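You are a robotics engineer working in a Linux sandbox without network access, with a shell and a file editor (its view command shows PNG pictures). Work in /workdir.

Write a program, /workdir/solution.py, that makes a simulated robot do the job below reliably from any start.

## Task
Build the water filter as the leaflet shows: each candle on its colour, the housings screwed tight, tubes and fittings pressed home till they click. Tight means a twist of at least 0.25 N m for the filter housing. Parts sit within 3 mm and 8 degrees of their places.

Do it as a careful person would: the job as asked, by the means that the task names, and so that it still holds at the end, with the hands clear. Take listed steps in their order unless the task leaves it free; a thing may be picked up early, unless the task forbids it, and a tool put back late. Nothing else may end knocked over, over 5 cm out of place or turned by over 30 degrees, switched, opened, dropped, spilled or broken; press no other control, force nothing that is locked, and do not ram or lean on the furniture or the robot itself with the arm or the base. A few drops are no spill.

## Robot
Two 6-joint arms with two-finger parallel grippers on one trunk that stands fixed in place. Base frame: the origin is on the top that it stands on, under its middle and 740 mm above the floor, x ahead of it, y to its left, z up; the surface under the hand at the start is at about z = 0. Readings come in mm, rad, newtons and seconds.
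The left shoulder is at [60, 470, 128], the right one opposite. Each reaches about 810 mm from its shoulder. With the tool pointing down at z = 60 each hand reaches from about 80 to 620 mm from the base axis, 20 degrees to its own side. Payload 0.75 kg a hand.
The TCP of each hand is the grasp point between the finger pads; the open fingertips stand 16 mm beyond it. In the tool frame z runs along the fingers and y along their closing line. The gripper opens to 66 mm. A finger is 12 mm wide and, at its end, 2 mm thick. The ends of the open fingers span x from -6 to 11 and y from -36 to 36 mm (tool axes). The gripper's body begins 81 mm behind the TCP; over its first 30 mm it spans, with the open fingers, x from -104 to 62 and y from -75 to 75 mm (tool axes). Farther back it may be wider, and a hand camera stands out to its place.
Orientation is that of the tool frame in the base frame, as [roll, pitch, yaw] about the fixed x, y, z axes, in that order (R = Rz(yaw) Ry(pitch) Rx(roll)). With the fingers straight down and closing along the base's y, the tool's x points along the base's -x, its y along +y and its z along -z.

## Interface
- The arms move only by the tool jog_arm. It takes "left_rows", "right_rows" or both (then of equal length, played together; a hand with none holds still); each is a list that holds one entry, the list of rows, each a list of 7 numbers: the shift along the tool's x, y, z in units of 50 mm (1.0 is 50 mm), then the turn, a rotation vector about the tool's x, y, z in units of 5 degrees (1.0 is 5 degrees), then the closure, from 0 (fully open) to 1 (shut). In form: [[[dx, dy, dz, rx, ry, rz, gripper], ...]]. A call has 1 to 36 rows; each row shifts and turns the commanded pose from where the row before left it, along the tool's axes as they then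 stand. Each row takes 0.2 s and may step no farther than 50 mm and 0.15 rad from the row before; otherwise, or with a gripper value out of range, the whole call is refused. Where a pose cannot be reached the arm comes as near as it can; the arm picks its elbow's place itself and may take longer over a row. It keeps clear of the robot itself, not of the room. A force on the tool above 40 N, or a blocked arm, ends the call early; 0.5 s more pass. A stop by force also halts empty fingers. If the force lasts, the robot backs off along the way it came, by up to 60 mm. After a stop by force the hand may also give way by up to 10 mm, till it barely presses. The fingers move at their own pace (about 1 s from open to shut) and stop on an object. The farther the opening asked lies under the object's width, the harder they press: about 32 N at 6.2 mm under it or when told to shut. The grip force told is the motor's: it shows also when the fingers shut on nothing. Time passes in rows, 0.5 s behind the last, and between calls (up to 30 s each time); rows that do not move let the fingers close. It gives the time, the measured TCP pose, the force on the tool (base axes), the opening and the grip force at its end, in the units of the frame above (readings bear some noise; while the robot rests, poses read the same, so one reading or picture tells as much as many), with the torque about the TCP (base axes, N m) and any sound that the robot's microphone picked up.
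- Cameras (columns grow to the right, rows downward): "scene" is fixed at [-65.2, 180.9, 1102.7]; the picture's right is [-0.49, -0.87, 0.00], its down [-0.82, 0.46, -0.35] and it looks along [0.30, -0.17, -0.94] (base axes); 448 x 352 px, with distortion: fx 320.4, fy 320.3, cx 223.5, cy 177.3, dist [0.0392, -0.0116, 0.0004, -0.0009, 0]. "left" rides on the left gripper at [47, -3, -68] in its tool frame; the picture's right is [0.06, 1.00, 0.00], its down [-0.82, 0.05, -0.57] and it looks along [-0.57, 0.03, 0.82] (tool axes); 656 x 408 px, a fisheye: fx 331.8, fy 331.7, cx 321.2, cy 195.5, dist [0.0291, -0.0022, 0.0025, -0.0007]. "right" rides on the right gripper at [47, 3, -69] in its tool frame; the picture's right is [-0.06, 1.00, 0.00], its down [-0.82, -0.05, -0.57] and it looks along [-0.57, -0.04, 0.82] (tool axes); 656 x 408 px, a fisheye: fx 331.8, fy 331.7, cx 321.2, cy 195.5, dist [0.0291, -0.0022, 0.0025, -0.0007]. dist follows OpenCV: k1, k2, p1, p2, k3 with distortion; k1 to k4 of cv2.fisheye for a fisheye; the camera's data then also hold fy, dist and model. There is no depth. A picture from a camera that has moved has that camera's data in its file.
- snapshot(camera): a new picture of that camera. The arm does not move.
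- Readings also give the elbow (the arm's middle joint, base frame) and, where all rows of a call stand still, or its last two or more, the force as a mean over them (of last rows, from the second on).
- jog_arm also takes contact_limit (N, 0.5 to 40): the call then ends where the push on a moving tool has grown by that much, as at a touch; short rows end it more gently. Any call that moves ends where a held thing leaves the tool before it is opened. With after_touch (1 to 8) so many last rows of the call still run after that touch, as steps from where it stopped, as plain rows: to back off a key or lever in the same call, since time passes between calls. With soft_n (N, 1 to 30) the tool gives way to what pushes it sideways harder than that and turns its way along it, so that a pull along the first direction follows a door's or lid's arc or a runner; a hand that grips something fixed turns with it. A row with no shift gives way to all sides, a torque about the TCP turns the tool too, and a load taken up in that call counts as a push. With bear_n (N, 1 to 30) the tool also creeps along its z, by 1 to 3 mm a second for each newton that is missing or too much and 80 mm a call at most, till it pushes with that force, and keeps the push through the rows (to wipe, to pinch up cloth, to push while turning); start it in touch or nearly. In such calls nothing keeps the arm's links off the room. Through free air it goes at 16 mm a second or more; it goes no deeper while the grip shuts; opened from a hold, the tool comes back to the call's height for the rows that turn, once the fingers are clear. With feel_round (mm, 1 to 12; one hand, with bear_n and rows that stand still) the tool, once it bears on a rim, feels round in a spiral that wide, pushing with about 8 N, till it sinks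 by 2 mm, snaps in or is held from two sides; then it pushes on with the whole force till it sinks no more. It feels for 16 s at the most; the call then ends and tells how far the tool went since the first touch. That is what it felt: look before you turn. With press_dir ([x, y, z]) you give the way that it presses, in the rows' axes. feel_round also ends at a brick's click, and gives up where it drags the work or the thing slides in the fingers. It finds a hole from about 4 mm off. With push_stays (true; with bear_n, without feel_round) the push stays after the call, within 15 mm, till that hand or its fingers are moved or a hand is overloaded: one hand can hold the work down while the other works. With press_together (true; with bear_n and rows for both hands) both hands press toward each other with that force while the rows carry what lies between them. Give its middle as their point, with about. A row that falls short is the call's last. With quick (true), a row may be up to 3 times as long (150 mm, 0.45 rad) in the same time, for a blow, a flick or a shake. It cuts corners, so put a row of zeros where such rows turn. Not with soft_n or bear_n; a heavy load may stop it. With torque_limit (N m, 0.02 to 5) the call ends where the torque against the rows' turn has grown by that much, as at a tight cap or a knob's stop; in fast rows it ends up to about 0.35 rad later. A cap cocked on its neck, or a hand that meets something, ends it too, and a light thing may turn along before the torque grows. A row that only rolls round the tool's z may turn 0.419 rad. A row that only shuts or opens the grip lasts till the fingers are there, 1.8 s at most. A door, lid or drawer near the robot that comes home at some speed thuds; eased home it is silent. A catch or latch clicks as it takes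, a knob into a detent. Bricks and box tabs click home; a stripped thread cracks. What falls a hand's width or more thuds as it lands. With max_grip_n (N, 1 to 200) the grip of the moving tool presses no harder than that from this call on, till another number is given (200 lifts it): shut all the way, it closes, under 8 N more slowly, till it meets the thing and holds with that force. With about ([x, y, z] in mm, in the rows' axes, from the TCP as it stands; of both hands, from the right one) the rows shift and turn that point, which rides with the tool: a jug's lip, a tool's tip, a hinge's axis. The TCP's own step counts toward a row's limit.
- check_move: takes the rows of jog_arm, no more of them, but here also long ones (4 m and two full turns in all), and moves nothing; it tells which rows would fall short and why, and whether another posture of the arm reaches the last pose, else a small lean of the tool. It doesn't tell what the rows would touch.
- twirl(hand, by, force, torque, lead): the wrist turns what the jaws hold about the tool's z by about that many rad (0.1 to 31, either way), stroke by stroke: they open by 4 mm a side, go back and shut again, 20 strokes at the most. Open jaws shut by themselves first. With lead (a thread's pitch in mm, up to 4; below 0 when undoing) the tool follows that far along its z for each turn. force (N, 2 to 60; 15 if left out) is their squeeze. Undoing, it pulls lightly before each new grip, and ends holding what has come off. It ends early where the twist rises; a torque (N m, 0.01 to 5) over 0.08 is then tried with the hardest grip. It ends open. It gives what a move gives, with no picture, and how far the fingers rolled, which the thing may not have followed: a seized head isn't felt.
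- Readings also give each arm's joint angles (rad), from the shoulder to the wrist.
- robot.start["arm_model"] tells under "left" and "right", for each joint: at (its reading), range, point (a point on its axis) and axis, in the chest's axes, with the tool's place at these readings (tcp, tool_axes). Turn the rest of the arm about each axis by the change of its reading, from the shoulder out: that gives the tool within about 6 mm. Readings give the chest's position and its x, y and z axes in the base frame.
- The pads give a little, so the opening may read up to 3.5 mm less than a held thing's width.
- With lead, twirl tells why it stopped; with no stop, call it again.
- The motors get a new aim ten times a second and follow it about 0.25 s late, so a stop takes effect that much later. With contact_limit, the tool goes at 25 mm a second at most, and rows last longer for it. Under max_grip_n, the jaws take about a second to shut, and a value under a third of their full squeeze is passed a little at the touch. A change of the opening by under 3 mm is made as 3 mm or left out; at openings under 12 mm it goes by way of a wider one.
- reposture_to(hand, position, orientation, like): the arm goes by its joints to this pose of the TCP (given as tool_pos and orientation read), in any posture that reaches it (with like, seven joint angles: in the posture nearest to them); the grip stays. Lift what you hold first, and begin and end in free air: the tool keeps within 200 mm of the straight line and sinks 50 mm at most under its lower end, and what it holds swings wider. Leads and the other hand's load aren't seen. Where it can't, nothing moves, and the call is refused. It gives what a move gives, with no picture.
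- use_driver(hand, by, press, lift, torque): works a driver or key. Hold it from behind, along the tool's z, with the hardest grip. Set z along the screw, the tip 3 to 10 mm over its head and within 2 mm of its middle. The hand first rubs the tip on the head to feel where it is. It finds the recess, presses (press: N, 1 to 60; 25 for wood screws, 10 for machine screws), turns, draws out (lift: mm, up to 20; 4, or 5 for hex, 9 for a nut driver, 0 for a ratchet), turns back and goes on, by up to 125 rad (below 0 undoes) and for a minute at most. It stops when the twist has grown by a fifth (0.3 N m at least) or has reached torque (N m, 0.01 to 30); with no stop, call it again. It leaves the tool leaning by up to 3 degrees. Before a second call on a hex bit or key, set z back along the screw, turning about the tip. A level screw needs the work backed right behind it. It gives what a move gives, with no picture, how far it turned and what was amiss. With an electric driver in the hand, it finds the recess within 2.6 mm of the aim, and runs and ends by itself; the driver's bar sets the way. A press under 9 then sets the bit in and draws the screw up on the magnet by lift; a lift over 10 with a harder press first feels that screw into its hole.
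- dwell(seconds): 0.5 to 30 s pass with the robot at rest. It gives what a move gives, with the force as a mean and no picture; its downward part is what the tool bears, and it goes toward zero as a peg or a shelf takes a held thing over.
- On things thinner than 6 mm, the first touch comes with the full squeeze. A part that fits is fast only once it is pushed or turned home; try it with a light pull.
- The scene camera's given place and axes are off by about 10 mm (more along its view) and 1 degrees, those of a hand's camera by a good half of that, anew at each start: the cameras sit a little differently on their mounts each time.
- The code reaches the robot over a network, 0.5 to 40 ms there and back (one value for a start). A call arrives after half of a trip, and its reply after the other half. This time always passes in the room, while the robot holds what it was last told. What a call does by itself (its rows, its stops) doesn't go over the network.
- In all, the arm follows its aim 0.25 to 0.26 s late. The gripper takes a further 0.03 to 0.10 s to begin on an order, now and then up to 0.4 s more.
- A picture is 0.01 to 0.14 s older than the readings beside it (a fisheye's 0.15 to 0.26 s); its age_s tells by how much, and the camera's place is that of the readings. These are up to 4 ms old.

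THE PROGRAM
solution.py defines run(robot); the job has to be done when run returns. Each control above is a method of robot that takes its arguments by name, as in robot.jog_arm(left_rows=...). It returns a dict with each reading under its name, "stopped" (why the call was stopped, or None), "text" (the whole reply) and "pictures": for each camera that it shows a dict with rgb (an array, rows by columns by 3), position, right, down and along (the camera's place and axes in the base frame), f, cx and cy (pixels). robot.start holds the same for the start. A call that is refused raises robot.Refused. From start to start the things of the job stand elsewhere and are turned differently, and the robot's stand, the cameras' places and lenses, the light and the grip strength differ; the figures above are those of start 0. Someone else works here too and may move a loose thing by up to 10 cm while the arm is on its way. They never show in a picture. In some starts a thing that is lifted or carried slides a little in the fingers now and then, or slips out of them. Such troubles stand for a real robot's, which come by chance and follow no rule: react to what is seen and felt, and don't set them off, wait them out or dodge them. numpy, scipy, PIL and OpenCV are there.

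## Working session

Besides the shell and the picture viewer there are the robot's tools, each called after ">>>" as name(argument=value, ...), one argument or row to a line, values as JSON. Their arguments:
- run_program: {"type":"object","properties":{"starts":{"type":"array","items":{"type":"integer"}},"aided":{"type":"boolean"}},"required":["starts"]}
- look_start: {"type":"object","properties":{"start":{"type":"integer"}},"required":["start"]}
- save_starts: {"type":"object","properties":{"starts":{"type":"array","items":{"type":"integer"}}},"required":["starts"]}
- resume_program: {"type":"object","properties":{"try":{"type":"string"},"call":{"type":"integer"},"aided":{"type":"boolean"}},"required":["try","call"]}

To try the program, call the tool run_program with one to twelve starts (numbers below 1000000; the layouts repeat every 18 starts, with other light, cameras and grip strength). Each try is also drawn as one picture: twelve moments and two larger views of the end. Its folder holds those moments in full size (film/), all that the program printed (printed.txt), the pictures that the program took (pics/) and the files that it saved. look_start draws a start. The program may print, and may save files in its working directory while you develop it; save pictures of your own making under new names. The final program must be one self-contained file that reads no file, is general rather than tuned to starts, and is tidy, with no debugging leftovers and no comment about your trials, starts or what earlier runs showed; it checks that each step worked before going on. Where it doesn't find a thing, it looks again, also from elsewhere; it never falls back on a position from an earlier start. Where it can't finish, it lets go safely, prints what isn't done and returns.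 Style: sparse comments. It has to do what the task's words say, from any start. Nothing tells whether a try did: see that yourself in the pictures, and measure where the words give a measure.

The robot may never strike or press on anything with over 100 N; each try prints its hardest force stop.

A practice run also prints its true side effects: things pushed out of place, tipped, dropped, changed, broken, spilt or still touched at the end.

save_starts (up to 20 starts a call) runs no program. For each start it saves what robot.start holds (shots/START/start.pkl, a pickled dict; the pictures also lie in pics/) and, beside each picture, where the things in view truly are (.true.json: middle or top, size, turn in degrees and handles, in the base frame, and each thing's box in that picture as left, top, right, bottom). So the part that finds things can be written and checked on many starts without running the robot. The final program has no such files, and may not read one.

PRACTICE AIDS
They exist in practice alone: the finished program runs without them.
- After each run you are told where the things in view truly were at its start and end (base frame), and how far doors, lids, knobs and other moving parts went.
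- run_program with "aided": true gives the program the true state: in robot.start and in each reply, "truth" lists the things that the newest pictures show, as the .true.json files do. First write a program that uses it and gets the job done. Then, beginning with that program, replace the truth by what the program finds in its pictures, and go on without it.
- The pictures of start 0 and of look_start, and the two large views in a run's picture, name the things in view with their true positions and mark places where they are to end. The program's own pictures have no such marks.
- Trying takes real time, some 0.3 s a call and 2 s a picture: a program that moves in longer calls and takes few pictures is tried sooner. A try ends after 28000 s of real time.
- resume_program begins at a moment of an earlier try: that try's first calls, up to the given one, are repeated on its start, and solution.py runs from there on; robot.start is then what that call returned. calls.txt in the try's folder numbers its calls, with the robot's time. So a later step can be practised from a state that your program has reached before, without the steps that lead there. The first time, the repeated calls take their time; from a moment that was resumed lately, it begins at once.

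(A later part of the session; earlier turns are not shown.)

```bash
cd /workdir && sed -n 1,300p src/f_job.py
```

```text
# ---------------------------------------------------------------- taking parts

# How a part is held. low: height of the lowest fingertip on it; bite: from the fingertips to the middle of the contact;
# draw: the lift that frees it from its stand; leans: the best one first; spots: where the part's axis may lie in the tool.
Hold = namedtuple('Hold', 'low bite width opening draw yaws leans banks spots squeeze ease', defaults=((0,), ((3.75, 0),), 200, 14))
ROUND = range(-180, 180, 15)
HOLDS = {
    'ring': Hold(-.4, 3, 3.6, 17, 10, (0, 15, -15, 30, -30, 180, 165, -165, 150, -150), (0, 8, -8), spots=((3.75, 26.1), (3.75, -26.1)), squeeze=14, ease=3),
    'candle': Hold(50, 12, 36.5, 56, 10, ROUND, (0, 10, 20, 30, 40)),
    'bung': Hold(10.5, 4, 22.5, 38, 18, ROUND, (0, 15, -15, 25, -25, 35, -35)),
    'housing': Hold(66, 12, 53, 66, 10, ROUND, (0, 8, 16, 24), spots=((1, 0),)),
    'tube': Hold(39, 8, 9, 28, 26, (90, -90), (0, 10, 20, 30, 40), (0, 10, -10, 20, -20)),
    'gauge': Hold(27.5, 7, 39, 56, 26, ROUND, (0, 10, 20, 30, 40)),
    'elbow': Hold(25, 8, 15, 32, 26, (90, -90), (0, 10, 20, 30, 40)),
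    'knob': Hold(4, 7, 26, 42, 10, range(-180, 180, 36), (-25, -35, -15, 0, 15, 25, 35), ease=20),
    'spout': Hold(42, 8, 8, 30, 26, (-15, -5, -25), (42, 49), ease=7),
}

# How a part goes in. level: its foot when seated; entry: how far above that it meets its socket; top: where fingertips can
# press it; turns: those at which it fits; sure: how far it has to sink to be in.
Socket = namedtuple('Socket', 'level entry top clicks turns sure', defaults=(None, False, ROUND, 4.5))
SOCKETS = {
    'ring': Socket(30.8, 14),
    'candle': Socket(DISC, 12, (0, 11, 75)),
    'bung': Socket(109.8, 9, (0, 0, 18), sure=2),
    'housing': Socket(32.7, 95),
    'tube': Socket(29, 19, (0, 0, 53.5), True, (0, 180)),
    'gauge': Socket(29, 19, (0, 0, 43), True, (0,)),
    'elbow': Socket(29, 19, (0, 0, 41), True, (0,)),
    'knob': Socket(35.5, 11, (0, 0, 19), True),
    'spout': Socket(29, 19, None, True, (0,)),
}
PITCH, TURNS, TIGHT = 3., 3., .6

# The leaflet: each part with its place on the head.
STEPS = [(name, shift(x, y, SOCKETS[name.split()[-1]].level) @ turn('z', 180 * (name == 'spout'))) for name, x, y in [
    *((colour + ' candle' if sort == 'candle' else sort, 0, y) for sort in ('ring', 'candle', 'bung', 'housing') for colour, y in BOSSES.items()),
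    ('tube', NEAR_ROW, -45), ('tube', NEAR_ROW, 45), ('gauge', NEAR_ROW, 120), ('elbow', 0, 147.9), ('spout', 0, -147.9), ('knob', NEAR_ROW, -120)]]


def grasp_pose(hold, yaw, lean, bank, spot):
    height = hold.low + hold.bite * np.cos(np.radians(lean)) + 5 * np.sin(np.radians(abs(lean)))
    return hand_at([0, 0, height], yaw, lean, bank) @ shift(-spot[0], -spot[1], hold.bite - 15)


class Job:
    def __init__(self, robot):
        self.robot = robot
        self.right, self.left = Arm(robot, 'right'), Arm(robot, 'left')
        self.room = Room([self.right, self.left])
        self.loads = {self.right: None, self.left: None}
        self.busy = None

    def park(self, arm):
        part = self.loads[arm]
        if part:
            travel(self.room, arm, shift(z=SOCKETS[part.sort].entry + 18) @ self.room.head @ part.place @ inv(part.hold), part)
        else:
            travel(self.room, arm, hand_at([280, np.sign(arm.points[0, 1]) * 400, 260]))

    def use(self, arm):
        if self.busy not in (None, arm):
            self.park(self.busy)
        self.busy = arm

    def prepare(self):
        room, right, left = self.room, self.right, self.left
        left.move(hand_at([280, 400, 280]))
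        room.head = calibrate(right)
        right.closure, pictures = 0., []
        for spot, yaw, lean in (((330, -60, 225), 20, 12), ((350, -280, 230), 0, 15), ((400, -420, 230), 0, 10),
                                ((270, -400, 230), -85, 12), ((170, -350, 220), -90, 22)):
            right.move(hand_at(spot, yaw, lean), wait=1)
            pictures.append(right.look())
        right.move(hand_at([280, -400, 260]))
        room.wall = find_border(pictures[3:], -90, 450, 1000)[0]
        leaflet, length = find_border(pictures[:3], 0, room.head[0, 3] + 70, LEAFLET + 15)
        room.leaflet = None if leaflet is None else (leaflet, max(LEAFLET - length / 2, length / 2))
        calibrate(left, room.head)
        left.closure = 0.
        for spot, yaw, lean in (((340, 200, 225), -60, 5), ((170, 180, 225), -60, 5)):
            left.move(hand_at(spot, yaw, lean), wait=1)
            pictures.append(left.look())
        left.move(hand_at([280, 400, 260]))
        for picture in pictures:
            room.update(picture)

    def plan(self, arm, part, place):
        """The effort and the best way to hold a part, and its place on the head turned to suit that."""
        hold, socket, posts, ways, bound = HOLDS[part.sort], SOCKETS[part.sort], self.room.posts(part), [], 400
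        wide, narrow = hand_points(hold.opening), hand_points(min(hold.width + 10, OPEN))
        seat = self.room.head @ place @ shift(z=socket.entry + 3 if part.sort == 'ring' else 0)
        for bank, lean, spot in product(hold.banks, hold.leans, hold.spots):
            slant = ((lean - hold.leans[0]) / hold.ease) ** 2 + (bank / 10) ** 2
            places = {}
            for yaw in hold.yaws:
                G = grasp_pose(hold, yaw, lean, bank, spot)
                A = part.T @ G
                stops = [A, A @ shift(z=-50), part.slide @ A, shift(z=hold.draw + 15) @ part.slide @ A]
                effort = slant + cost(self.room, arm, stops, wide, posts, bound - slant)
                choices = ROUND if socket.turns is ROUND else [(yaw + angle) % 360 for angle in socket.turns]
                for there in set(choices) - set(places):
                    B = seat @ turn('z', there - yaw) @ G
                    places[there] = cost(self.room, arm, [B, B @ shift(z=-40), shift(z=socket.entry + 18) @ B], narrow, posts, bound - slant)
                there = min(choices, key=places.get)
                ways.append((effort + places[there], G, place @ turn('z', there - yaw)))
                ways[-1] += ((arm.side, yaw, there, lean, bank, spot, round(float(effort - slant), 1), round(float(places[there]), 1)),)  #dev
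                bound = min(bound, ways[-1][0] + 10)
        for way in sorted(ways, key=lambda way: way[0])[:15]:
            if way[0] < bound and arm.may_go(part.T @ way[1]) and arm.may_go(part.slide @ part.T @ way[1]):
                self.chosen, way = way[3], way[:3]  #dev
                return way
        return np.inf, None, None

    def find(self, arm, part):
        """Looks where the part was last seen, then around there, then over the whole table."""
        spots = [np.array([x, y]) for y in (-180, -380, 20, -540, 160) for x in (430, 230)]
        if part.T is not None:
            last = part.T[:2, 3]
            spots = [last + step for step in ((0, 0), (-80, 0), (80, 0), (0, 80), (0, -80))] + sorted(spots, key=lambda s: np.linalg.norm(s - last))
        arm.closure = 0.
        for k, spot in enumerate(spots):
            T = vantage(self.room, arm, spot)
            if T is not None:
                travel(self.room, arm, T)
                picture = arm.look()
                if part in self.room.update(picture) or part.T is not None and part.moved and self.room.confirm(picture, part):
                    return
                log(' not seen', self.robot.n, spot)
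            if k == 4:
                part.T = None
        raise Trouble('no %s is found' % part.name)

    def see_spout(self, arm, spout):
        """Only from straight above does the hook show which way it points."""
        arm.closure = 0.
        T = vantage(self.room, arm, apply(spout.T, [0, 20, 0]), 330, -15)
        if T is None:
            return False
        travel(self.room, arm, T)
        return self.room.confirm(arm.look(), spout)

    def track(self, arm, part, mm, degrees):
        """Sees again where a part stands that the hand is about to take."""
        sigma = spread((mm, mm, .5), (.3, .3, .01 if HOLDS[part.sort].yaws is ROUND or part.sort in ('ring', 'spout') else degrees))
        found = refine(arm.look().behind(self.room.screens(part)), part.kind.model, part.T, sigma, (2 * mm + 6, 10, 6, 3, 2), around(mm), .5)
        log(' track', self.robot.n, dg(inv(part.T) @ found.T), found.hits, found.tried)
        if found.hits < max(.33 * found.tried, 12):
            raise Trouble('the %s is not where it was' % part.name)
        part.T = found.T

    def grasp(self, arm, part, place):
        """Takes hold of a part so that it can go to a place."""
        hold = HOLDS[part.sort]
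        _, G, part.place = self.plan(arm, part, place)
        if G is None:
            raise Trouble('the %s cannot be reached' % part.name)
        log(' plan', self.chosen)
        arm.closure = 1 - hold.opening / OPEN
        travel(self.room, arm, part.T @ G @ shift(z=-50))
        self.track(arm, part, 7, 8)
        arm.reach(part.T @ G @ shift(z=-28), part.T @ G @ shift(z=-8), stride=12)
        self.track(arm, part, 2, 2)
        arm.settle(part.T @ G, within=1.3, height=.7, tries=5)
        log(' at', dg(inv(part.T @ G) @ arm.tool))
        if np.linalg.norm((inv(part.T @ G) @ arm.tool)[:3, 3]) > 5:
            raise Trouble('the hand does not get to the %s' % part.name)
        part.hold = inv(arm.tool) @ part.T
        part.hold = shift(y=-apply(part.hold @ G, [0, 0, 15 - hold.bite])[1]) @ part.hold
        self.loads[arm], part.fitted, part.moved = part, False, True
        arm.grip(0, max_grip_n=hold.squeeze)
        log(' width', arm.width, arm.reply[arm.side + '_finger_force'])
        self.check_hold(arm)
        if part.slide[:3, 3].any():
            slide, part.slide = part.slide, np.eye(4)
            arm.reach(slide @ arm.tool, stride=7)

    def take(self, arm, part, place):
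        self.grasp(arm, part, place)
        part.source = arm.tool @ part.hold
        arm.reach(shift(z=HOLDS[part.sort].draw + 15) @ arm.tool, stride=8)
        self.check_hold(arm)

    def holds(self, arm):
        width = HOLDS[self.loads[arm].sort].width
        return abs(arm.width - width) < min(4, .5 * width)

    def check_hold(self, arm):
        part = self.loads[arm]
        if not self.holds(arm):
            raise Trouble('the %s is not in the fingers' % part.name)
        part.T = arm.tool @ part.hold

    def see_hold(self, arm, picture):
        """Learns how the part lies in the fingers now."""
        self.check_hold(arm)
        part, pads = self.loads[arm], shift(4, 0, 7)
        model = placed(part.kind.whole or part.kind.model, inv(pads) @ part.hold)
        sigma = spread(1, 3) if part.sort == 'ring' else spread((1, .3, 1), (.3, 2, .5))
        slips = [turn('y', 10), turn('y', -10), shift(z=4), shift(x=4), shift(x=-4), shift(z=-4)]
        found = refine(picture, model, arm.tool @ pads, sigma, (16, 10, 6, 3, 2), slips, .45)
        log(' hand', self.robot.n, dg(inv(arm.tool @ pads) @ found.T), found.hits, found.tried)
        if found.hits > .35 * found.tried:
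            part.hold = inv(arm.tool) @ found.T @ inv(pads) @ part.hold
        part.T = arm.tool @ part.hold

    def see_head(self, picture, part):
        """The head as it stands in this picture, which is truer close by than the arm's own reckoning."""
        room = self.room
        picture = picture.behind(room.screens(part) + ([] if part.sort == 'ring' else list(part.posts() + [0, 0, 1, 0, 0])))
        found = refine(picture, room.assembly, room.head, spread((3, 3, 1), (.15, .15, .5)), (14, 8, 5, 3, 2), around(5) + around(12, 8), .5)
        log(' head', dg(inv(room.head) @ found.T), found.hits, found.tried)
        room.head_lost = found.hits < max(.37 * found.tried, 15)
        if room.head_lost:
            raise Trouble('the head is not where it was')
        if apart(found.T @ part.place, room.head @ part.place) > 2.5 and found.hits > 50:
            room.move_head(found.T)
        return found.T

    def find_head_again(self, arm):
        room = self.room
        travel(room, arm, vantage(room, arm, apply(room.head, [-30, 100 * (arm is self.left), 0]), 370), self.loads[arm])
        picture = arm.look()
        nudges = [step @ turn('z', yaw) for k in range(7) for step in around(17 * k, max(6 * k, 1)) for yaw in (0, 8, -8)]
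        found = refine(picture, room.assembly, room.head, spread((15, 15, 1), (.2, .2, 6)), (16, 8, 4, 2), nudges, .5)
        log(' head again', self.robot.n, dg(inv(room.head) @ found.T), found.hits, found.tried)
        if found.hits > max(.3 * found.tried, 80):
            room.move_head(found.T)
        room.head_lost = False

    def hover(self, arm, place, height):
        """Holds the part over its place; returns that place as seen from there."""
        part = self.loads[arm]
        self.check_hold(arm)
        arm.reach(shift(z=height) @ self.room.head @ place @ inv(part.hold), stride=10)
        picture = arm.look()
        self.see_hold(arm, picture)
        return self.see_head(picture, part) @ place

    def height(self, arm, seat):
        return (inv(seat) @ arm.tool @ self.loads[arm].hold)[2, 3]

    def enter(self, arm, part):
        """Brings the held part into its socket."""
        socket = SOCKETS[part.sort]
        entry, inside = socket.entry, socket.entry - socket.sure
        travel(self.room, arm, shift(z=entry + 18) @ self.room.head @ part.place @ inv(part.hold), part)
        for _ in range(4):
            seat = self.hover(arm, part.place, entry + 8)
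            arm.settle(seat @ shift(z=entry + 2.5) @ inv(part.hold), part.hold[:3, 3])
            log(' over', self.robot.n, dg(inv(seat) @ arm.tool @ part.hold), nt(self, part, seat))
            arm.heard = ''
            for level in (entry - 4, max(entry - 8, 3)):
                arm.move(seat @ shift(z=level) @ inv(part.hold), stride=3.5)
                log(' in', dg(inv(seat) @ arm.tool @ part.hold), arm.force)
                if not inside < self.height(arm, seat) < level + 2.5:
                    break
            for force in (9, 12):
                if self.height(arm, seat) > inside:
                    arm.bear(-force * UP, part.hold[:3, 3])
                    log(' borne', dg(inv(seat) @ arm.tool @ part.hold), arm.force)
            if self.height(arm, seat) > inside and part.sort != 'bung':
                arm.bear(-3 * UP, part.hold[:3, 3])
                arm.push(5, bear_n=8, feel_round=3, press_dir=[float(v) for v in -arm.tool[2, :3]])
                log(' felt', dg(inv(seat) @ arm.tool @ part.hold), arm.force)
            if 'snap' in arm.heard:
                return seat
            self.see_hold(arm, arm.look())
            off = inv(seat) @ part.T
            log(' seen', dg(off), nt(self, part, seat))
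            if off[2, 3] < inside + .5 and np.hypot(*off[:2, 3]) < 5:
                return seat
            arm.move(shift(z=12) @ arm.tool, stride=6)
        raise Trouble('the %s does not go in' % part.name)

    def press(self, arm, part, seat):
        """Presses the held part straight down, ever harder, till it clicks or is home."""
        clicks = SOCKETS[part.sort].clicks
        while self.height(arm, seat) > 4:
            before = self.height(arm, seat)
            arm.move(seat @ shift(z=max(before - 7, 1.5)) @ inv(part.hold), stride=3.5)
            log(' down', dg(inv(seat) @ arm.tool @ part.hold), arm.force)
            if self.height(arm, seat) > before - 2.5:
                break
        for force in (12, 16, 20, 24, 28, 31, 34, 36):
            arm.bear(-force * UP, part.hold[:3, 3])
            height = self.height(arm, seat)
            log(' press', force, dg(inv(seat) @ arm.tool @ part.hold), arm.force, arm.heard, nt(self, part, seat))
            if height < (-9 if part.sort == 'spout' else -3.5) or ('snap' in arm.heard and force >= 20 if clicks else force >= 16 and height < .8):
                break
        arm.bear(-2 * UP, part.hold[:3, 3])

    def hook(self, arm, part):
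        """Hooks the ring's far side over its boss and draws it snug, so that it falls home when let go."""
        grip = unit(apply(inv(part.hold), [3.75, 0, 13]) * [1, 1, 0])
        dip = pose(p=26 * grip) @ pose(rot(np.radians(8) * np.cross(grip, UP))) @ pose(p=-26 * grip)
        travel(self.room, arm, shift(z=44) @ self.room.head @ part.place @ dip @ inv(part.hold), part)
        seat = self.hover(arm, part.place @ dip, 32) @ inv(dip)
```

```bash
cd /workdir && sed -n 301,700p src/f_job.py
```

```text
        level = DISC + 2.2 - part.place[2, 3] - apply(inv(part.hold), [(-1.2, 0, 15), (8.7, 0, 15)])[:, 2].min()
        for slack, height, within in ((3, 7, 1.), (3, 0, 1.5), (-1, 0, .6)):
            arm.settle(seat @ pose(p=(level + height) * UP - slack * grip) @ dip @ inv(part.hold), part.hold[:3, 3], within, 1., 5)
            log(' hook', self.robot.n, dg(inv(seat) @ arm.tool @ part.hold), grip, arm.force)
        self.check_hold(arm)

    def cover(self, arm, part):
        """Lowers a housing over its candle onto the thread."""
        travel(self.room, arm, shift(z=113) @ self.room.head @ part.place @ inv(part.hold), part)
        seat = self.hover(arm, part.place, 105)
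        arm.settle(seat @ shift(z=98) @ inv(part.hold), part.hold[:3, 3], 1.5, 3)
        arm.reach(*(seat @ shift(z=height) @ inv(part.hold) for height in (75, 45)), stride=8)
        seat = self.hover(arm, part.place, 21)
        arm.settle(seat @ shift(z=15) @ inv(part.hold), part.hold[:3, 3], .6, 2)
        log(' over', self.robot.n, dg(inv(seat) @ arm.tool @ part.hold), arm.force)
        arm.move(seat @ shift(z=7) @ inv(part.hold), stride=3, wait=1)
        log(' in', dg(inv(seat) @ arm.tool @ part.hold), arm.force)
        if (inv(seat) @ arm.tool @ part.hold)[2, 3] > 14:
            raise Trouble('the housing does not get down to its thread')
        return seat

    def screw(self, arm, seat):
        """Turns a housing down stroke by stroke: briskly at first, slowly near the end of its thread."""
        heading = np.degrees(np.arctan2(*(seat[:3, 3] - arm.points[1])[1::-1]))
        turned, stroke, brisk = 0., 2.4, 2 * np.pi * TURNS - .9
        while turned < 2 * np.pi * (TURNS + 3):
            start = hand_at(apply(seat, [0, 0, 84 + PITCH * max(TURNS - turned / 2 / np.pi, 0)]), heading + np.degrees(stroke / 2))
            arm.reach(start)
            arm.settle(start, (0, 0, 0), 1, 3, 3)
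            if abs(arm.grip(0, max_grip_n=200) - HOLDS['housing'].width) > 4:
                raise Trouble('the housing is not in the fingers')
            first, stopped = arm.q[5], None
            quick = np.clip(brisk - turned, 0, stroke)
            for angle, step in ((quick, .3), (stroke - quick, .035)):
                n = int(np.ceil(angle / step))
                if n and not stopped:
                    row = [0., 0., float(PITCH * angle / n / 2 / np.pi / 50), 0., 0., float(np.degrees(angle / n) / 5), 1.]
                    stopped = arm.jog([row] * n, torque_limit=.2)['stopped']
            turned += arm.q[5] - first
            log(' turn', self.robot.n, round(np.degrees(turned)), dg(inv(start) @ arm.tool), arm.force, arm.torque, nt(self, 'housing', seat))
            if stopped:
                for _ in range(12):
                    arm.jog([[0., 0., 0., 0., 0., .15, 1.]] + arm.still(3))
                    log('   tight', dg(inv(start) @ arm.tool), arm.torque, nt(self, 'housing', seat))
                    if arm.torque[2] > TIGHT:
                        arm.grip(OPEN)
                        return
            arm.grip(OPEN)
        raise Trouble('the housing does not come tight')

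    def let_go(self, arm):
        part = self.loads[arm]
        part.T, part.hold, self.loads[arm] = arm.tool @ part.hold, None, None
        arm.grip(min(max(arm.width, HOLDS[part.sort].width) + 12, OPEN))

    def inspect(self, arm, part):
        """Draws back and tells whether a part is home: by its click, or else by how it looks."""
        room, socket = self.room, SOCKETS[part.sort]
        arm.move(arm.tool @ shift(z=-80 if part.sort == 'spout' else -40), stride=10)
        part.T = room.head @ part.place
        if socket.clicks and 'snap' in arm.heard:
            log(' AFTER snap', self.robot.n, nt(self, part, part.T))
            return True
        arm.grip(OPEN)
        picture = arm.look()
        head = self.see_head(picture, part)
        screens = room.screens(part) + (list(posts_at(head, HEAD_POSTS)) if part.sort == 'ring' else [])
        found = refine(picture.behind(screens), part.kind.model, head @ part.place, spread(3, 4), nudges=[shift(z=6), shift(z=12), *around(4)], enough=.5)
        off = inv(head @ part.place) @ found.T
        log(' AFTER', part.sort, self.robot.n, dg(off), found.hits, found.tried, nt(self, part, found.T), arm.heard)
        if part.sort == 'housing':
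            room.move_head(head)
        part.T = room.head @ part.place @ off
        there = found.hits > .35 * found.tried and np.hypot(*off[:2, 3]) < 4
        part.fitted = there and part.sort != 'spout' or part.sort == 'housing'
        return there and off[2, 3] < 2.5 and tilt_of(off) < 6 and not socket.clicks

    def poise(self, arm, part, poses):
        """Brings the shut fingers over the best of some poses; returns that pose as seen from there."""
        posts, hand = self.room.posts(part), hand_points(0)
        T = min(poses, key=lambda T: (tilt_of(T @ DOWN) / 5) ** 2 + cost(self.room, arm, [T, shift(z=25) @ T], hand, posts))
        arm.closure = .5
        travel(self.room, arm, shift(z=25) @ T)
        T = inv(self.room.head) @ T
        T = self.see_head(arm.look(), part) @ T
        arm.grip(0, max_grip_n=200)
        return T

    def tamp(self, arm, part):
        """Presses a part that stands too high home with the fingertips."""
        socket, seat = SOCKETS[part.sort], self.room.head @ part.place
        top = apply(seat, socket.top)
        T = self.poise(arm, part, [hand_at(top, yaw_of(seat) + yaw, lean) @ shift(-3.75, 0, -15)
                                   for yaw in HOLDS[part.sort].yaws for lean in (0, 10, 20)])
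        arm.settle(pose(p=apply(part.T, socket.top) - top + 4 * UP) @ T, within=.7)
        arm.move(T, stride=3)
        foot = apply(inv(T), seat[:3, 3])
        for force in (10, 17, 24, 30, 34, 36) if socket.clicks else (10, 17, 22):
            if 'snap' not in arm.heard and arm.tool[2, 3] > T[2, 3] - 4:
                arm.bear(force * unit(seat[:3, 3] - top), foot)
                log(' tamp', force, dg(inv(T) @ arm.tool), arm.force, arm.heard, nt(self, part, seat))
        arm.bear(-2 * UP, foot)

    def nudge(self, arm, part):
        """Strokes the high side of a ring that hangs askew outward and down over its boss."""
        out, middle = -unit(part.T[:3, 2] * [1, 1, 0]), (self.room.head @ part.place)[:3, 3] * [1, 1, 0]
        heading = np.degrees(np.arctan2(out[1], out[0]))
        T = self.poise(arm, part, [hand_at(middle + 22.5 * out + 55 * UP, heading + back + yaw) @ shift(edge, 0, -15)
                                   for back, edge in ((0, -8.7), (180, 1.2)) for yaw in (0, 25, -25)])
        arm.settle(T, within=.7, height=1.5)
        for outward, down in ((1, 10), (2.7, 12), (3.3, 17)):
            arm.move(pose(p=outward * out - down * UP) @ T, stride=3)
            log(' nudge', dg(inv(T) @ arm.tool), arm.force, nt(self, part, T))

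    def attempt(self, arm, part, place):
        """One go at fitting a part, from wherever it is now; tells whether it is home."""
        if part.fitted and part.sort != 'housing':
            arm.heard = ''
            (self.nudge if part.sort == 'ring' else self.tamp)(arm, part)
            home = self.inspect(arm, part)
            part.fitted &= home or not SOCKETS[part.sort].clicks
            return home
        if part.hold is None and not part.fitted:
            if part.sort == 'spout':
                self.present_spout(part, place)
            else:
                self.find(arm, part)
            self.take(arm, part, place)
        seat = self.room.head @ place
        if part.sort == 'ring':
            self.hook(arm, part)
        elif part.sort != 'housing':
            self.press(arm, part, self.enter(arm, part))
        elif not part.fitted:
            seat = self.cover(arm, part)
        if not part.fitted:
            self.let_go(arm)
            part.fitted = True
        if part.sort == 'housing':
            self.screw(arm, seat)
        return self.inspect(arm, part)

    def recover(self, arm):
        """Gets the hand out of the work after a mishap."""
        part = self.loads[arm]
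        if part:
            arm.jog(arm.still(3))
            if not self.holds(arm):
                part.T, part.hold, self.loads[arm] = arm.tool @ part.hold, None, None
        if not self.loads[arm] and arm.tool[2, 3] < 150:
            arm.grip(min(arm.width + 10, OPEN))
            if arm.joints_for(arm.tool @ shift(z=-30)) is not None:
                arm.move(arm.tool @ shift(z=-30), stride=10)
        if arm.tool[2, 3] < 215:
            arm.move(raised(arm, arm.tool, min(arm.tool[2, 3] + 110, 225)), stride=15)

    def put_back(self, arm):
        part = self.loads[arm]
        if not part:
            return
        home = part.source @ inv(part.hold)
        travel(self.room, arm, shift(z=HOLDS[part.sort].draw + 15) @ home, part)
        arm.settle(shift(z=HOLDS[part.sort].draw) @ home, part.hold[:3, 3])
        arm.move(home, stride=4, contact_limit=12)
        self.let_go(arm)
        self.recover(arm)

    def persist(self, step, failure, tries=5):
        """Repeats a step till it tells that it has worked."""
        for _ in range(tries):
            try:
                if self.room.head_lost:
                    self.find_head_again(self.busy)
                if step():
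                    return
            except Trouble as trouble:
                log(' TROUBLE', self.robot.n, trouble)
                self.recover(self.busy)
        raise Trouble(failure)

    def choose_arm(self, part, place):
        arms = [self.left, self.right] if part.sort in ('tube', 'gauge', 'elbow') else [self.right]
        arms = [arm for arm in arms if self.loads[arm] is (None if part.hold is None else part)]
        if len(arms) > 1 and part.T is not None:
            arms.sort(key=lambda arm: arm is not self.busy if part.fitted else self.plan(arm, part, place)[0])
        self.use(arms[0])
        return arms[0]

    def install(self, name, place):
        part = next(part for part in self.room.parts if part.name == name and not part.done)
        log('=====', part.name, self.robot.n, self.robot.t)
        self.persist(lambda: self.attempt(self.choose_arm(part, place), part, place), 'the %s could not be fitted' % name, 6)
        part.done = True

    def clear_way(self, name, place):
        if name == 'bung' and place[1, 3] > 0:
            self.persist(self.free_bungs, 'the bungs cannot be reached')
        if name == 'elbow':
            self.persist(self.fetch_spout, 'the spout cannot be taken')

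    def free_bungs(self):
        """Slides the strip of bungs out of the corner beside the plinth; it is slid back with the last of them."""
        arm, parts, place = self.right, self.room.parts, shift(z=SOCKETS['bung'].level)
        bungs = [part for part in parts if part.name == 'bung']
        log('===== slide', self.robot.n)
        self.use(arm)
        for bung in bungs:
            if bung.T is None:
                self.find(arm, bung)
        bungs.sort(key=lambda bung: bung.T[0, 3])
        parts[:] = bungs + [part for part in parts if part not in bungs]
        self.find(arm, bungs[1])
        stands, way, efforts = [bung.T for bung in bungs], unit((bungs[2].T - bungs[0].T)[:3, 3] * [1, 1, 0]), {}
        for distance in range(0, 121, 20):
            for bung, T in zip(bungs, stands):
                bung.T = pose(p=distance * way) @ T
            efforts[distance] = self.plan(arm, bungs[0], place)[0] + distance / 8 + 8 * (distance > 0)
            if efforts[distance] < 20 + distance / 8:
                break
        for bung, T in zip(bungs, stands):
            bung.T = T
        slide = pose(p=min(efforts, key=efforts.get) * way)
        log(' efforts', efforts)
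        if slide[:3, 3].any():
            bungs[2].slide = slide
            self.grasp(arm, bungs[2], place)
            self.let_go(arm)
            bungs[2].slide = inv(slide)
            for bung in bungs[:2]:
                bung.T = slide @ bung.T
        return True

    def fetch_spout(self):
        """The spout stands in the way of the elbow, so it is taken up before its turn."""
        spout, place = self.room.parts[-1], dict(STEPS)['spout']
        log('===== fetch spout', self.robot.n)
        if spout.hold is None:
            self.present_spout(spout, place)
            self.take(self.right, spout, place)
        self.use(self.left)
        return True

    def present_spout(self, spout, place):
        """The left hand turns the spout in its tray, so that the right hand can take it the way round that it needs."""
        left, right = self.left, self.right
        self.use(right if spout.moved and spout.T[1, 3] < 0 else left)
        if spout.moved:
            self.see_spout(self.busy, spout)
        else:
            self.find(left, next(part for part in self.room.parts if part.name == 'elbow'))
        stand, way, efforts = spout.T, unit((right.points[1] - spout.T[:3, 3]) * [1, 1, 0]), {}

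        def turned(T, angle, distance):
            return upright(T[:3, 3] + distance * way, angle) @ pose(T[:3, :3])

        for angle, distance in product((0, 25, 45, 65), (0, 15, 30)) if stand[1, 3] > 0 else [(0, 0)]:
            spout.T = turned(stand, angle, distance)
            efforts[angle, distance] = self.plan(right, spout, place)[0] + angle / 15 + distance / 3 + 3 * (angle + distance > 0)
        spout.T, change = stand, np.array(min(efforts, key=efforts.get))
        log(' turn spout', *change)
        if change.any():
            self.use(left)
            self.grasp(left, spout, inv(self.room.head) @ turned(stand, *change))
            left.reach(*(shift(z=2) @ turned(spout.T, *share * change) @ inv(spout.hold) for share in np.linspace(0, 1, 15)))
            left.reach(shift(z=-2) @ left.tool)
            self.check_hold(left)
            self.let_go(left)
            left.reach(left.tool @ shift(z=-80), stride=10)
            self.see_spout(left, spout)
        self.use(right)

    def finish(self):
        """Puts back whatever is still held and takes both hands clear of the work."""
        for arm in sorted(self.loads, key=lambda arm: arm is not self.busy):
            for step in (self.recover, self.put_back, self.park):
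                try:
                    step(arm)
                except (Trouble, self.robot.Refused) as trouble:
                    print('While clearing away:', trouble)


def run(robot):
    job, left_to_do = Job(robot), list(STEPS)
    try:
        job.prepare()
        while left_to_do:
            job.clear_way(*left_to_do[0])
            job.install(*left_to_do[0])
            left_to_do.pop(0)
        print('The water filter is built.')
    except (Trouble, robot.Refused) as trouble:
        print('Stopped: %s. Not fitted: %s.' % (trouble, ', '.join(name for name, _ in left_to_do)))
    if job.room.head is not None:
        job.finish()
```

```bash
cd /workdir && cat dev.py exp.py build.py off.py idx.py lg.py tr.py ed.py shape.py
```

```text
import pickle, traceback, time
np.set_printoptions(precision=2, suppress=True, linewidth=200)
_log = open('log.txt', 'w')
def log(*a, **k):
    print(*a, file=_log, **k); _log.flush()
def dg(T):
    x = to_vec(T); return np.r_[x[:3], np.degrees(x[3:])]
class Spy:
    def __init__(s, robot, n=0):
        s._r = robot; s.n = n; s.start = robot.start; s.Refused = robot.Refused; s.truth = None; s.t = 0
    def __getattr__(s, name):
        f = getattr(s._r, name)
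        def call(**kw):
            r = f(**kw); s.n += 1; s.truth = r.get('truth') or s.truth; s.t = r.get('t', s.t)
            extra = [l for l in r['text'].split('\n') if not l.startswith(('left', 'right', 'chest', 't:', 'taken', 'stops so far', 'stopped in', 'hardest press'))]
            if extra or r.get('stopped'): log('   #%d t=%.0f' % (s.n, s.t), name, (r.get('stopped') or '').split('; the comm')[0], extra)
            return r
        return call
_look = Arm.look
PICS = []
def _dlook(self, *a, **k):
    p = _look(self, *a, **k)
    n = self.robot.n
    pickle.dump(dict(data=p.data, tool=p.tool, mount=p.mount, width=p.width, q=p.q, side=self.side, truth=self.robot.truth), open('p%04d.pkl' % n, 'wb'))
    p.n = n
    return p
Arm.look = _dlook
STATE = None
def save_state(J):
    arms = {a.side: {k: getattr(a, k) for k in ('offsets', 'base', 'slack', 'mount', 'closure', 'axes', 'points', 'zero', 'limits', 'home', 'side')} for a in (J.right, J.left)}
    room = {k: v for k, v in vars(J.room).items() if k != 'parts'}
    parts = [{k: v for k, v in vars(p).items() if k != 'kind'} for p in J.room.parts]
    pickle.dump((J.robot.n, arms, room, parts), open('s%04d.pkl' % J.robot.n, 'wb')); log('STATE', J.robot.n)
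def checkpoint(J):
    J.right.jog(J.right.still(1)); save_state(J)
def begin(robot):
    if STATE is None:
        J = Job(Spy(robot)); J.prepare(); checkpoint(J); return J
    import base64
    n, arms, room, parts = pickle.loads(base64.b64decode(STATE)); robot = Spy(robot, n)
    init = Arm.__init__
    def restore(a, robot, side):
        a.robot = robot; a.heard = ''; vars(a).update(arms[side]); a.read(robot.start)
    Arm.__init__ = restore; J = Job(robot); Arm.__init__ = init
    vars(J.room).update(room)
    for p, d in zip(J.room.parts, parts): vars(p).update(d); p.kind = KINDS[p.name]
    J.loads[J.right] = next((p for p in J.room.parts if p.hold is not None), None); J.busy = J.left if J.left.tool[1, 3] < 350 else J.right
    return J
TN={'cream candle':'sediment','black candle':'carbon','green candle':'mineral'}
def nt(J,name,T):
    name=getattr(name,'name',name); name=TN.get(name,name)
    ts=[t for t in J.robot.truth or [] if name in t['name']]
    if ts:
        t=min(ts,key=lambda t:np.linalg.norm(np.array(t['centre'][:2])-T[:2,3])); return 'TRUE %s z%s tilt %s yaw %s'%(t['centre'][:2],t['foot_top_z'],t['tilt'],t['yaw'])
    return ''
def drop_test(J,guard):
    import random
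    random.seed(int(J.robot.start['pictures']['scene']['f']))
    R=J.room; steps=dict(STEPS)
    def one(name):
        part=next(p for p in R.parts[::-1] if p.name==name and not p.done); place=steps[name]; part.done=True
        log('===== drop',name,J.robot.n)
        arm=J.choose_arm(part,place)
        if name=='spout': J.present_spout(part,place)
        else: J.find(arm,part)
        J.take(arm,part,place)
        dr=arm.drive; share=random.uniform(.15,.85)
        arm.drive=lambda goals,*a,**k: dr(goals[:max(1,int(share*len(goals)))],*a,**k)
        try: travel(R,arm,shift(z=SOCKETS[part.sort].entry+18)@R.head@part.place@inv(part.hold),part)
        finally: del arm.drive
        J.let_go(arm); arm.grip(OPEN); T=part.T; log(' dropped at',dg(T)); part.T=None; J.recover(arm)
        spot=T[:2,3]
        for h,lean in ((275,0),(215,0)):
            V=vantage(R,arm,spot,h,lean)
            if V is None: continue
            travel(R,arm,V); arm.look(); log(' look',J.robot.n,nt(J,part,T))
            ts=[t for t in J.robot.truth or [] if TN.get(name,name) in t['name']]
            if ts: spot=np.array(min(ts,key=lambda t:np.linalg.norm(np.array(t['centre'][:2])-T[:2,3])-200*(t['tilt']>20))['centre'][:2],float)
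    for name in ['ring','ring','bung','bung','knob','cream candle','black candle','green candle','tube','tube','gauge','spout','elbow','housing','housing','housing','ring','bung']: guard(one,name)
def run(robot):
    J=begin(robot); t0=time.time()
    def guard(f,*a):
        try: f(*a)
        except Exception as e:
            log('FAILED',f.__name__,a[:1],e if isinstance(e,Trouble) else traceback.format_exc())
            try:
                arm=J.busy; J.recover(arm); J.put_back(arm)
            except Exception: log(traceback.format_exc())
            return True
    if robot.start['pictures'].get('scene',{}).get('f') in (409.8,346.9,307.9): return drop_test(J,guard)
    ps=J.persist; J.persist=lambda s,f,n=3: ps(s,f,min(n,4))
    n=sum(p.done for p in J.room.parts)
    for k,(name,place) in enumerate(STEPS):
        if k<n or J.robot.n>1300: continue
        guard(J.clear_way,name,place)
        if guard(J.install,name,place):
            p=next(p for p in J.room.parts if p.name==name and not p.done); p.done=True
            if name=='housing': p.place=place
        checkpoint(J)
    guard(J.finish); log('END',J.robot.n,J.robot.t)
import sys,glob,base64
s=''.join(open(f).read() for f in sorted(glob.glob('/workdir/src/*.py')))
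clean=''.join(l for l in s.splitlines(True) if not l.strip().startswith('log(') and not l.rstrip().endswith('#dev'))
open('/workdir/sol.py','w').write(s+'\ndef log(*a): pass\ndef nt(*a): pass\n')
if len(sys.argv)==1: s=clean
if len(sys.argv)>1:
    s+=open('/workdir/dev.py').read()
    for f in sys.argv[1:]:
        s+=open(f).read() if f.endswith('.py') else 'STATE = %r\n'%base64.b64encode(open(f,'rb').read())
open('/workdir/solution.py','w').write(s)
from sol import *
import pickle,glob
from mont import mont
np.set_printoptions(precision=2, suppress=True, linewidth=200)
def load(f): return pickle.load(open(f,'rb'))
def dg(T):
    x = to_vec(T); return np.r_[x[:3], np.degrees(x[3:])]
def P(run,n):
    d=load(glob.glob(f'/workdir/runs/{run}*/p{n:04d}.pkl')[0]); p=Picture(d['data'],d['tool'],d['mount'],d['width']); p.q=d['q']; p.truth=d['truth']; p.side=d['side']; p.n=n; p.mask_fingers(); return p
def show(p,items=(),scale=1,crop=None,reach=2):
    im=cv2.resize(np.ascontiguousarray(p.data['rgb'][...,::-1]),None,fx=scale,fy=scale,interpolation=cv2.INTER_CUBIC)
    def dots(uv,col):
        for q in (np.asarray(uv).reshape(-1,2)+.5)*scale-.5:
            if 0<=q[0]<im.shape[1]-1 and 0<=q[1]<im.shape[0]-1: im[int(q[1]):int(q[1])+2,int(q[0]):int(q[0])+2]=col
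    for T,model in items:
        Tc=inv(p.camera)@T
        if not callable(model): dots(p.project(apply(Tc,model)),(255,0,255)); continue
        for e in model(inv(Tc)[:3,3]):
            dots(p.project(apply(Tc,e.points)),(0,0,255)); dots(p.trace(Tc,e,reach)[1],(0,255,0))
    if crop is not None:
        c,h=crop; c=np.asarray(c,float)
        if len(c)==3: c=p.project(apply(inv(p.camera),c))
        im=cv2.getRectSubPix(im,(int(2*h*scale),int(2*h*scale)),tuple(float(round(v*scale))+.5 for v in c))
    cv2.putText(im,str(p.n),(3,14),0,.5,(0,255,255),1)
    return im
def rect(p,T,ax,ay,rx,ry,s=2,step=20):
    X,Y=np.meshgrid(np.arange(rx[0],rx[1],1/s),np.arange(ry[0],ry[1],1/s))
    Q=X[...,None]*np.array(ax,float)+Y[...,None]*np.array(ay,float)
    uv=p.project(apply(inv(p.camera)@T,Q)).astype(np.float32)
    im=cv2.remap(np.ascontiguousarray(p.data['rgb'][...,::-1]),uv,None,cv2.INTER_CUBIC)
    ov=im.copy()
    for x in np.arange(np.ceil(rx[0]/step)*step,rx[1],step):
        u=int((x-rx[0])*s); cv2.line(ov,(u,0),(u,9999),(0,255,0),1); cv2.putText(im,'%d'%x,(u+1,10),0,.33,(0,0,255),1)
    for y in np.arange(np.ceil(ry[0]/step)*step,ry[1],step):
        v=int((y-ry[0])*s); cv2.line(ov,(0,v),(9999,v),(0,255,0),1); cv2.putText(im,'%d'%y,(1,v-1),0,.33,(0,0,255),1)
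    return cv2.addWeighted(im,.8,ov,.2,0)
def job(f):
    n,arms,room,parts=load(glob.glob(f)[0]); J=Job.__new__(Job)
    for side in arms:
        a=Arm.__new__(Arm); vars(a).update(arms[side]); a.q=a.zero; a.width=66; setattr(J,side,a)
    J.room=Room([J.right,J.left]); vars(J.room).update(room)
    for p,d in zip(J.room.parts,parts): vars(p).update(d); p.kind=KINDS[p.name]
    J.loads={J.right:None,J.left:None}; J.busy=None; J.robot=type('R',(),dict(n=0,t=0))
    return J
if __name__=='__main__':
    import sys
    mont([show(P(sys.argv[1],int(n))) for n in sys.argv[3:]],int(sys.argv[2]),'/workdir/v/a.png')
def J_at(run,n):
    fs=[f for f in sorted(glob.glob(f'/workdir/runs/{run}/s[0-9]*.pkl')) if int(f[-8:-4])<=n]; return job(fs[-1])
from off import *
import os
IDX=load('idx.pkl') if os.path.exists('idx.pkl') else {}
if __name__=='__main__':
    for f in sorted(glob.glob('runs/02[4-9]_start*/p[0-9]*.pkl')+glob.glob('runs/0[3-9]*_start*/p[0-9]*.pkl')):
        k=(f.split('/')[1],int(f[-8:-4]))
        if k not in IDX:
            d=load(f); IDX[k]=dict(cam=d['tool']@d['mount'],tool=d['tool'],width=d['width'],truth=d['truth'] or [],side=d['side'])
    pickle.dump(IDX,open('idx.pkl','wb')); print(len(IDX))
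def views(name,maxd=250,cond=lambda t:True):
    out=[]
    for k,v in IDX.items():
        for t in v['truth']:
            if name in t['name'] and cond(t):
                c=apply(inv(v['cam']),t['centre']); d=np.linalg.norm(c)
                if d<maxd and c[2]>0 and abs(c[0]/c[2])<1.2 and -.62<c[1]/c[2]<.3: out.append((k,t,d))
    return out
def PP(k):
    d=load(f'/workdir/runs/{k[0]}/p{k[1]:04d}.pkl'); p=Picture(d['data'],d['tool'],d['mount'],d['width']); p.q=d['q']; p.truth=d['truth']; p.side=d['side']; p.n='%s/%d'%(k[0][9:],k[1]); p.mask_fingers(); return p
def true_T(t,c,tiltx=0):
    return upright(t['centre'],t['yaw']+90)@turn('x',tiltx)@pose(p=-np.array(c,float))
TN={'cream candle':'sediment','black candle':'carbon','green candle':'mineral'}
_F={}
def frame(run):
    "my frame <- true frame"
    if run not in _F:
        J=job(sorted(glob.glob(f'runs/{run}/s0*.pkl'))[0]); ts=[t for k,v in IDX.items() if k[0]==run and k[1]<61 for t in v['truth']]; a=[];b=[]
        for p in J.room.parts:
            c=[t['centre'][:2] for t in ts if TN.get(p.name,p.name) in t['name']]
            if p.T is not None and c and p.sort not in('elbow','spout'):
                c=min(c,key=lambda c:np.linalg.norm(c-p.T[:2,3]))
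                if np.linalg.norm(c-p.T[:2,3])<25: a.append(c); b.append(p.T[:2,3])
        a=np.c_[a,np.zeros(len(a))]; x=least_squares(lambda x:(apply(upright([*x[:2],0],x[2]),a)[:,:2]-b).ravel(),[0,0,0],loss='soft_l1').x
        _F[run]=upright([*x[:2],0],x[2])
    return _F[run]
import sys,re,glob
run,sort,pat=sys.argv[1:4]
for f in sorted(glob.glob(f'runs/{run}*/log.txt')):
    on=False
    for l in open(f):
        if l.startswith('====='):
            on=re.search(sort,l)
            if on: print('=',f.split('/')[1][9:],l[6:].strip())
        elif on and re.search(pat,l):
            l=re.sub(r'(\d\.\d)\d+',r'\1',l); l=re.sub(r' +',' ',l).replace('[ ','[').replace(' ]',']').replace('.0,',',').replace('.0]',']').replace('TRUE ','T').replace('jog_arm ','').replace('the ','')
            print(l.rstrip()[:int(sys.argv[4]) if len(sys.argv)>4 else 150])
import sys,re,glob
for f in sorted(glob.glob(f'runs/{sys.argv[1]}*/log.txt')):
    out=[]; cur=''
    for l in open(f):
        if l.startswith('====='): cur=re.sub(r'[\d. ]+$','',l[6:].strip())
        m=re.match(r' ?(TROUBLE|FAILED|END| ?#\d+ .*left the tool)(.*)',l)
        if m: out.append('%s:%s'%(cur,(l.strip().replace('TROUBLE ','') if 'left the tool' not in l else l.split()[0]+' SLIP').replace('the ','')[:60]))
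    print(f.split('/')[1][9:],' | '.join(out))
A,B,C,D,R,F=['/workdir/src/'+n for n in ('a_vision.py','b_kit.py','c_arm.py','d_calib.py','e_room.py','f_job.py')]
def sub(f,a,b):
    s=open(f).read(); assert s.count(a)==1,(f,s.count(a),a); open(f,'w').write(s.replace(a,b))
def between(f,a,z,b):
    s=open(f).read(); assert s.count(a)==1,(f,s.count(a),a); i=s.index(a); j=s.index(z,i+len(a)) if z else len(s); open(f,'w').write(s[:i]+b+s[j:])
from off import *
from scipy.spatial import cKDTree
def shape_fit(make,p0,obs,psig=2.,csig=10,own=.7,rsig=.4,out='v/a.png',h=None,size=30,first=(20,12,6,3),cols=4,centre=(0,0,0),px=300):
    """make(**params)->model ; obs: [(picture,T0)]"""
    names=list(p0); x0=np.array([p0[k] for k in names],float); x=x0.copy()
    M=lambda x: make(**dict(zip(names,x)))
    sg=spread(own,.3); nx=len(x)
    Ts=[fit([(p,p.camera,M(x))],T,spread((8,8,1),.3),first).T for p,T in obs]; com=np.zeros(6)
    for reach in (6,4,3,2,2):
        data=[]
        for (p,_),T in zip(obs,Ts):
            Tc=inv(p.camera)@T; data.append([p.trace(Tc,e,reach)[1:3] for e in M(x)(inv(Tc)[:3,3])])
        def res(v):
            m=M(v[:len(x)]); o=[(v[:len(x)]-x0)/psig*.3,v[-6:]/spread(csig,rsig)*.3]
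            for k,((p,T0),d) in enumerate(zip(obs,data)):
                y=v[len(x)+6*k:][:6]; o+=[(y-v[-6:])/sg*.1]*20; Tc=inv(p.camera)@T0@from_vec(y); eye=inv(inv(p.camera)@Ts[k])[:3,3]
                for e,(uv,n) in zip(m(eye),d):
                    if not len(uv): continue
                    if not len(e.points): o.append(np.zeros(len(uv))); continue
                    q=p.project(apply(Tc,e.points)); t=unit(p.project(apply(Tc,e.points+.1*e.tangents))-q); i=cKDTree(q).query(uv)[1]
                    o.append(((uv-q[i])*(t[i][:,::-1]*[-1,1])).sum(1))
            return np.concatenate(o)
        v=np.r_[x,np.ravel([to_vec(inv(T0)@T) for (p,T0),T in zip(obs,Ts)]),com]
        r=least_squares(res,v,loss='cauchy',f_scale=.4,max_nfev=12,x_scale=np.r_[np.ones(len(x)),np.tile([1,1,1,.01,.01,.01],len(obs)+1)]); v=r.x; com=v[-6:]; x=v[:len(x)]
        Ts=[T0@from_vec(v[len(x)+6*k:][:6]) for k,(p,T0) in enumerate(obs)]
    print({k:round(float(a),2) for k,a in zip(names,x)},'mad %.2f'%np.median(np.abs(r.fun)))
    ims=[]
    for (p,T0),T in zip(obs,Ts):
        f=fit([(p,p.camera,M(x))],T,spread(.01,.01),(2,)); print(p.n,dg(inv(T0)@T),f.hits,f.tried)
        c=apply(T,centre); hh=int(size*330/np.linalg.norm(c-p.camera[:3,3])); ims.append(show(p,[(T,M(x))],px/2/hh,(c,hh)))
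    return ims
def arc(c,r,a0,a1,n):
    a=np.radians(np.linspace(a0,a1,n)); return np.array(c,float)+r*np.c_[0*a,np.cos(a),np.sin(a)]
def tri(obs):
    A=np.zeros((3,3)); b=np.zeros(3)
    for p,uv in obs:
        o=p.camera[:3,3]; d=p.data; xy=(np.array(uv,float)-[d['cx'],d['cy']])/[d['f'],d['fy']]; a=bent=np.linalg.norm(xy)
        for _ in range(6): a=bent/np.polyval([*d['dist'][::-1],1],a*a)
        r=p.camera[:3,:3]@np.r_[np.sin(a)*xy/bent,np.cos(a)]; M=np.eye(3)-np.outer(r,r); A+=M; b+=M@o
    return np.linalg.solve(A,b)
```

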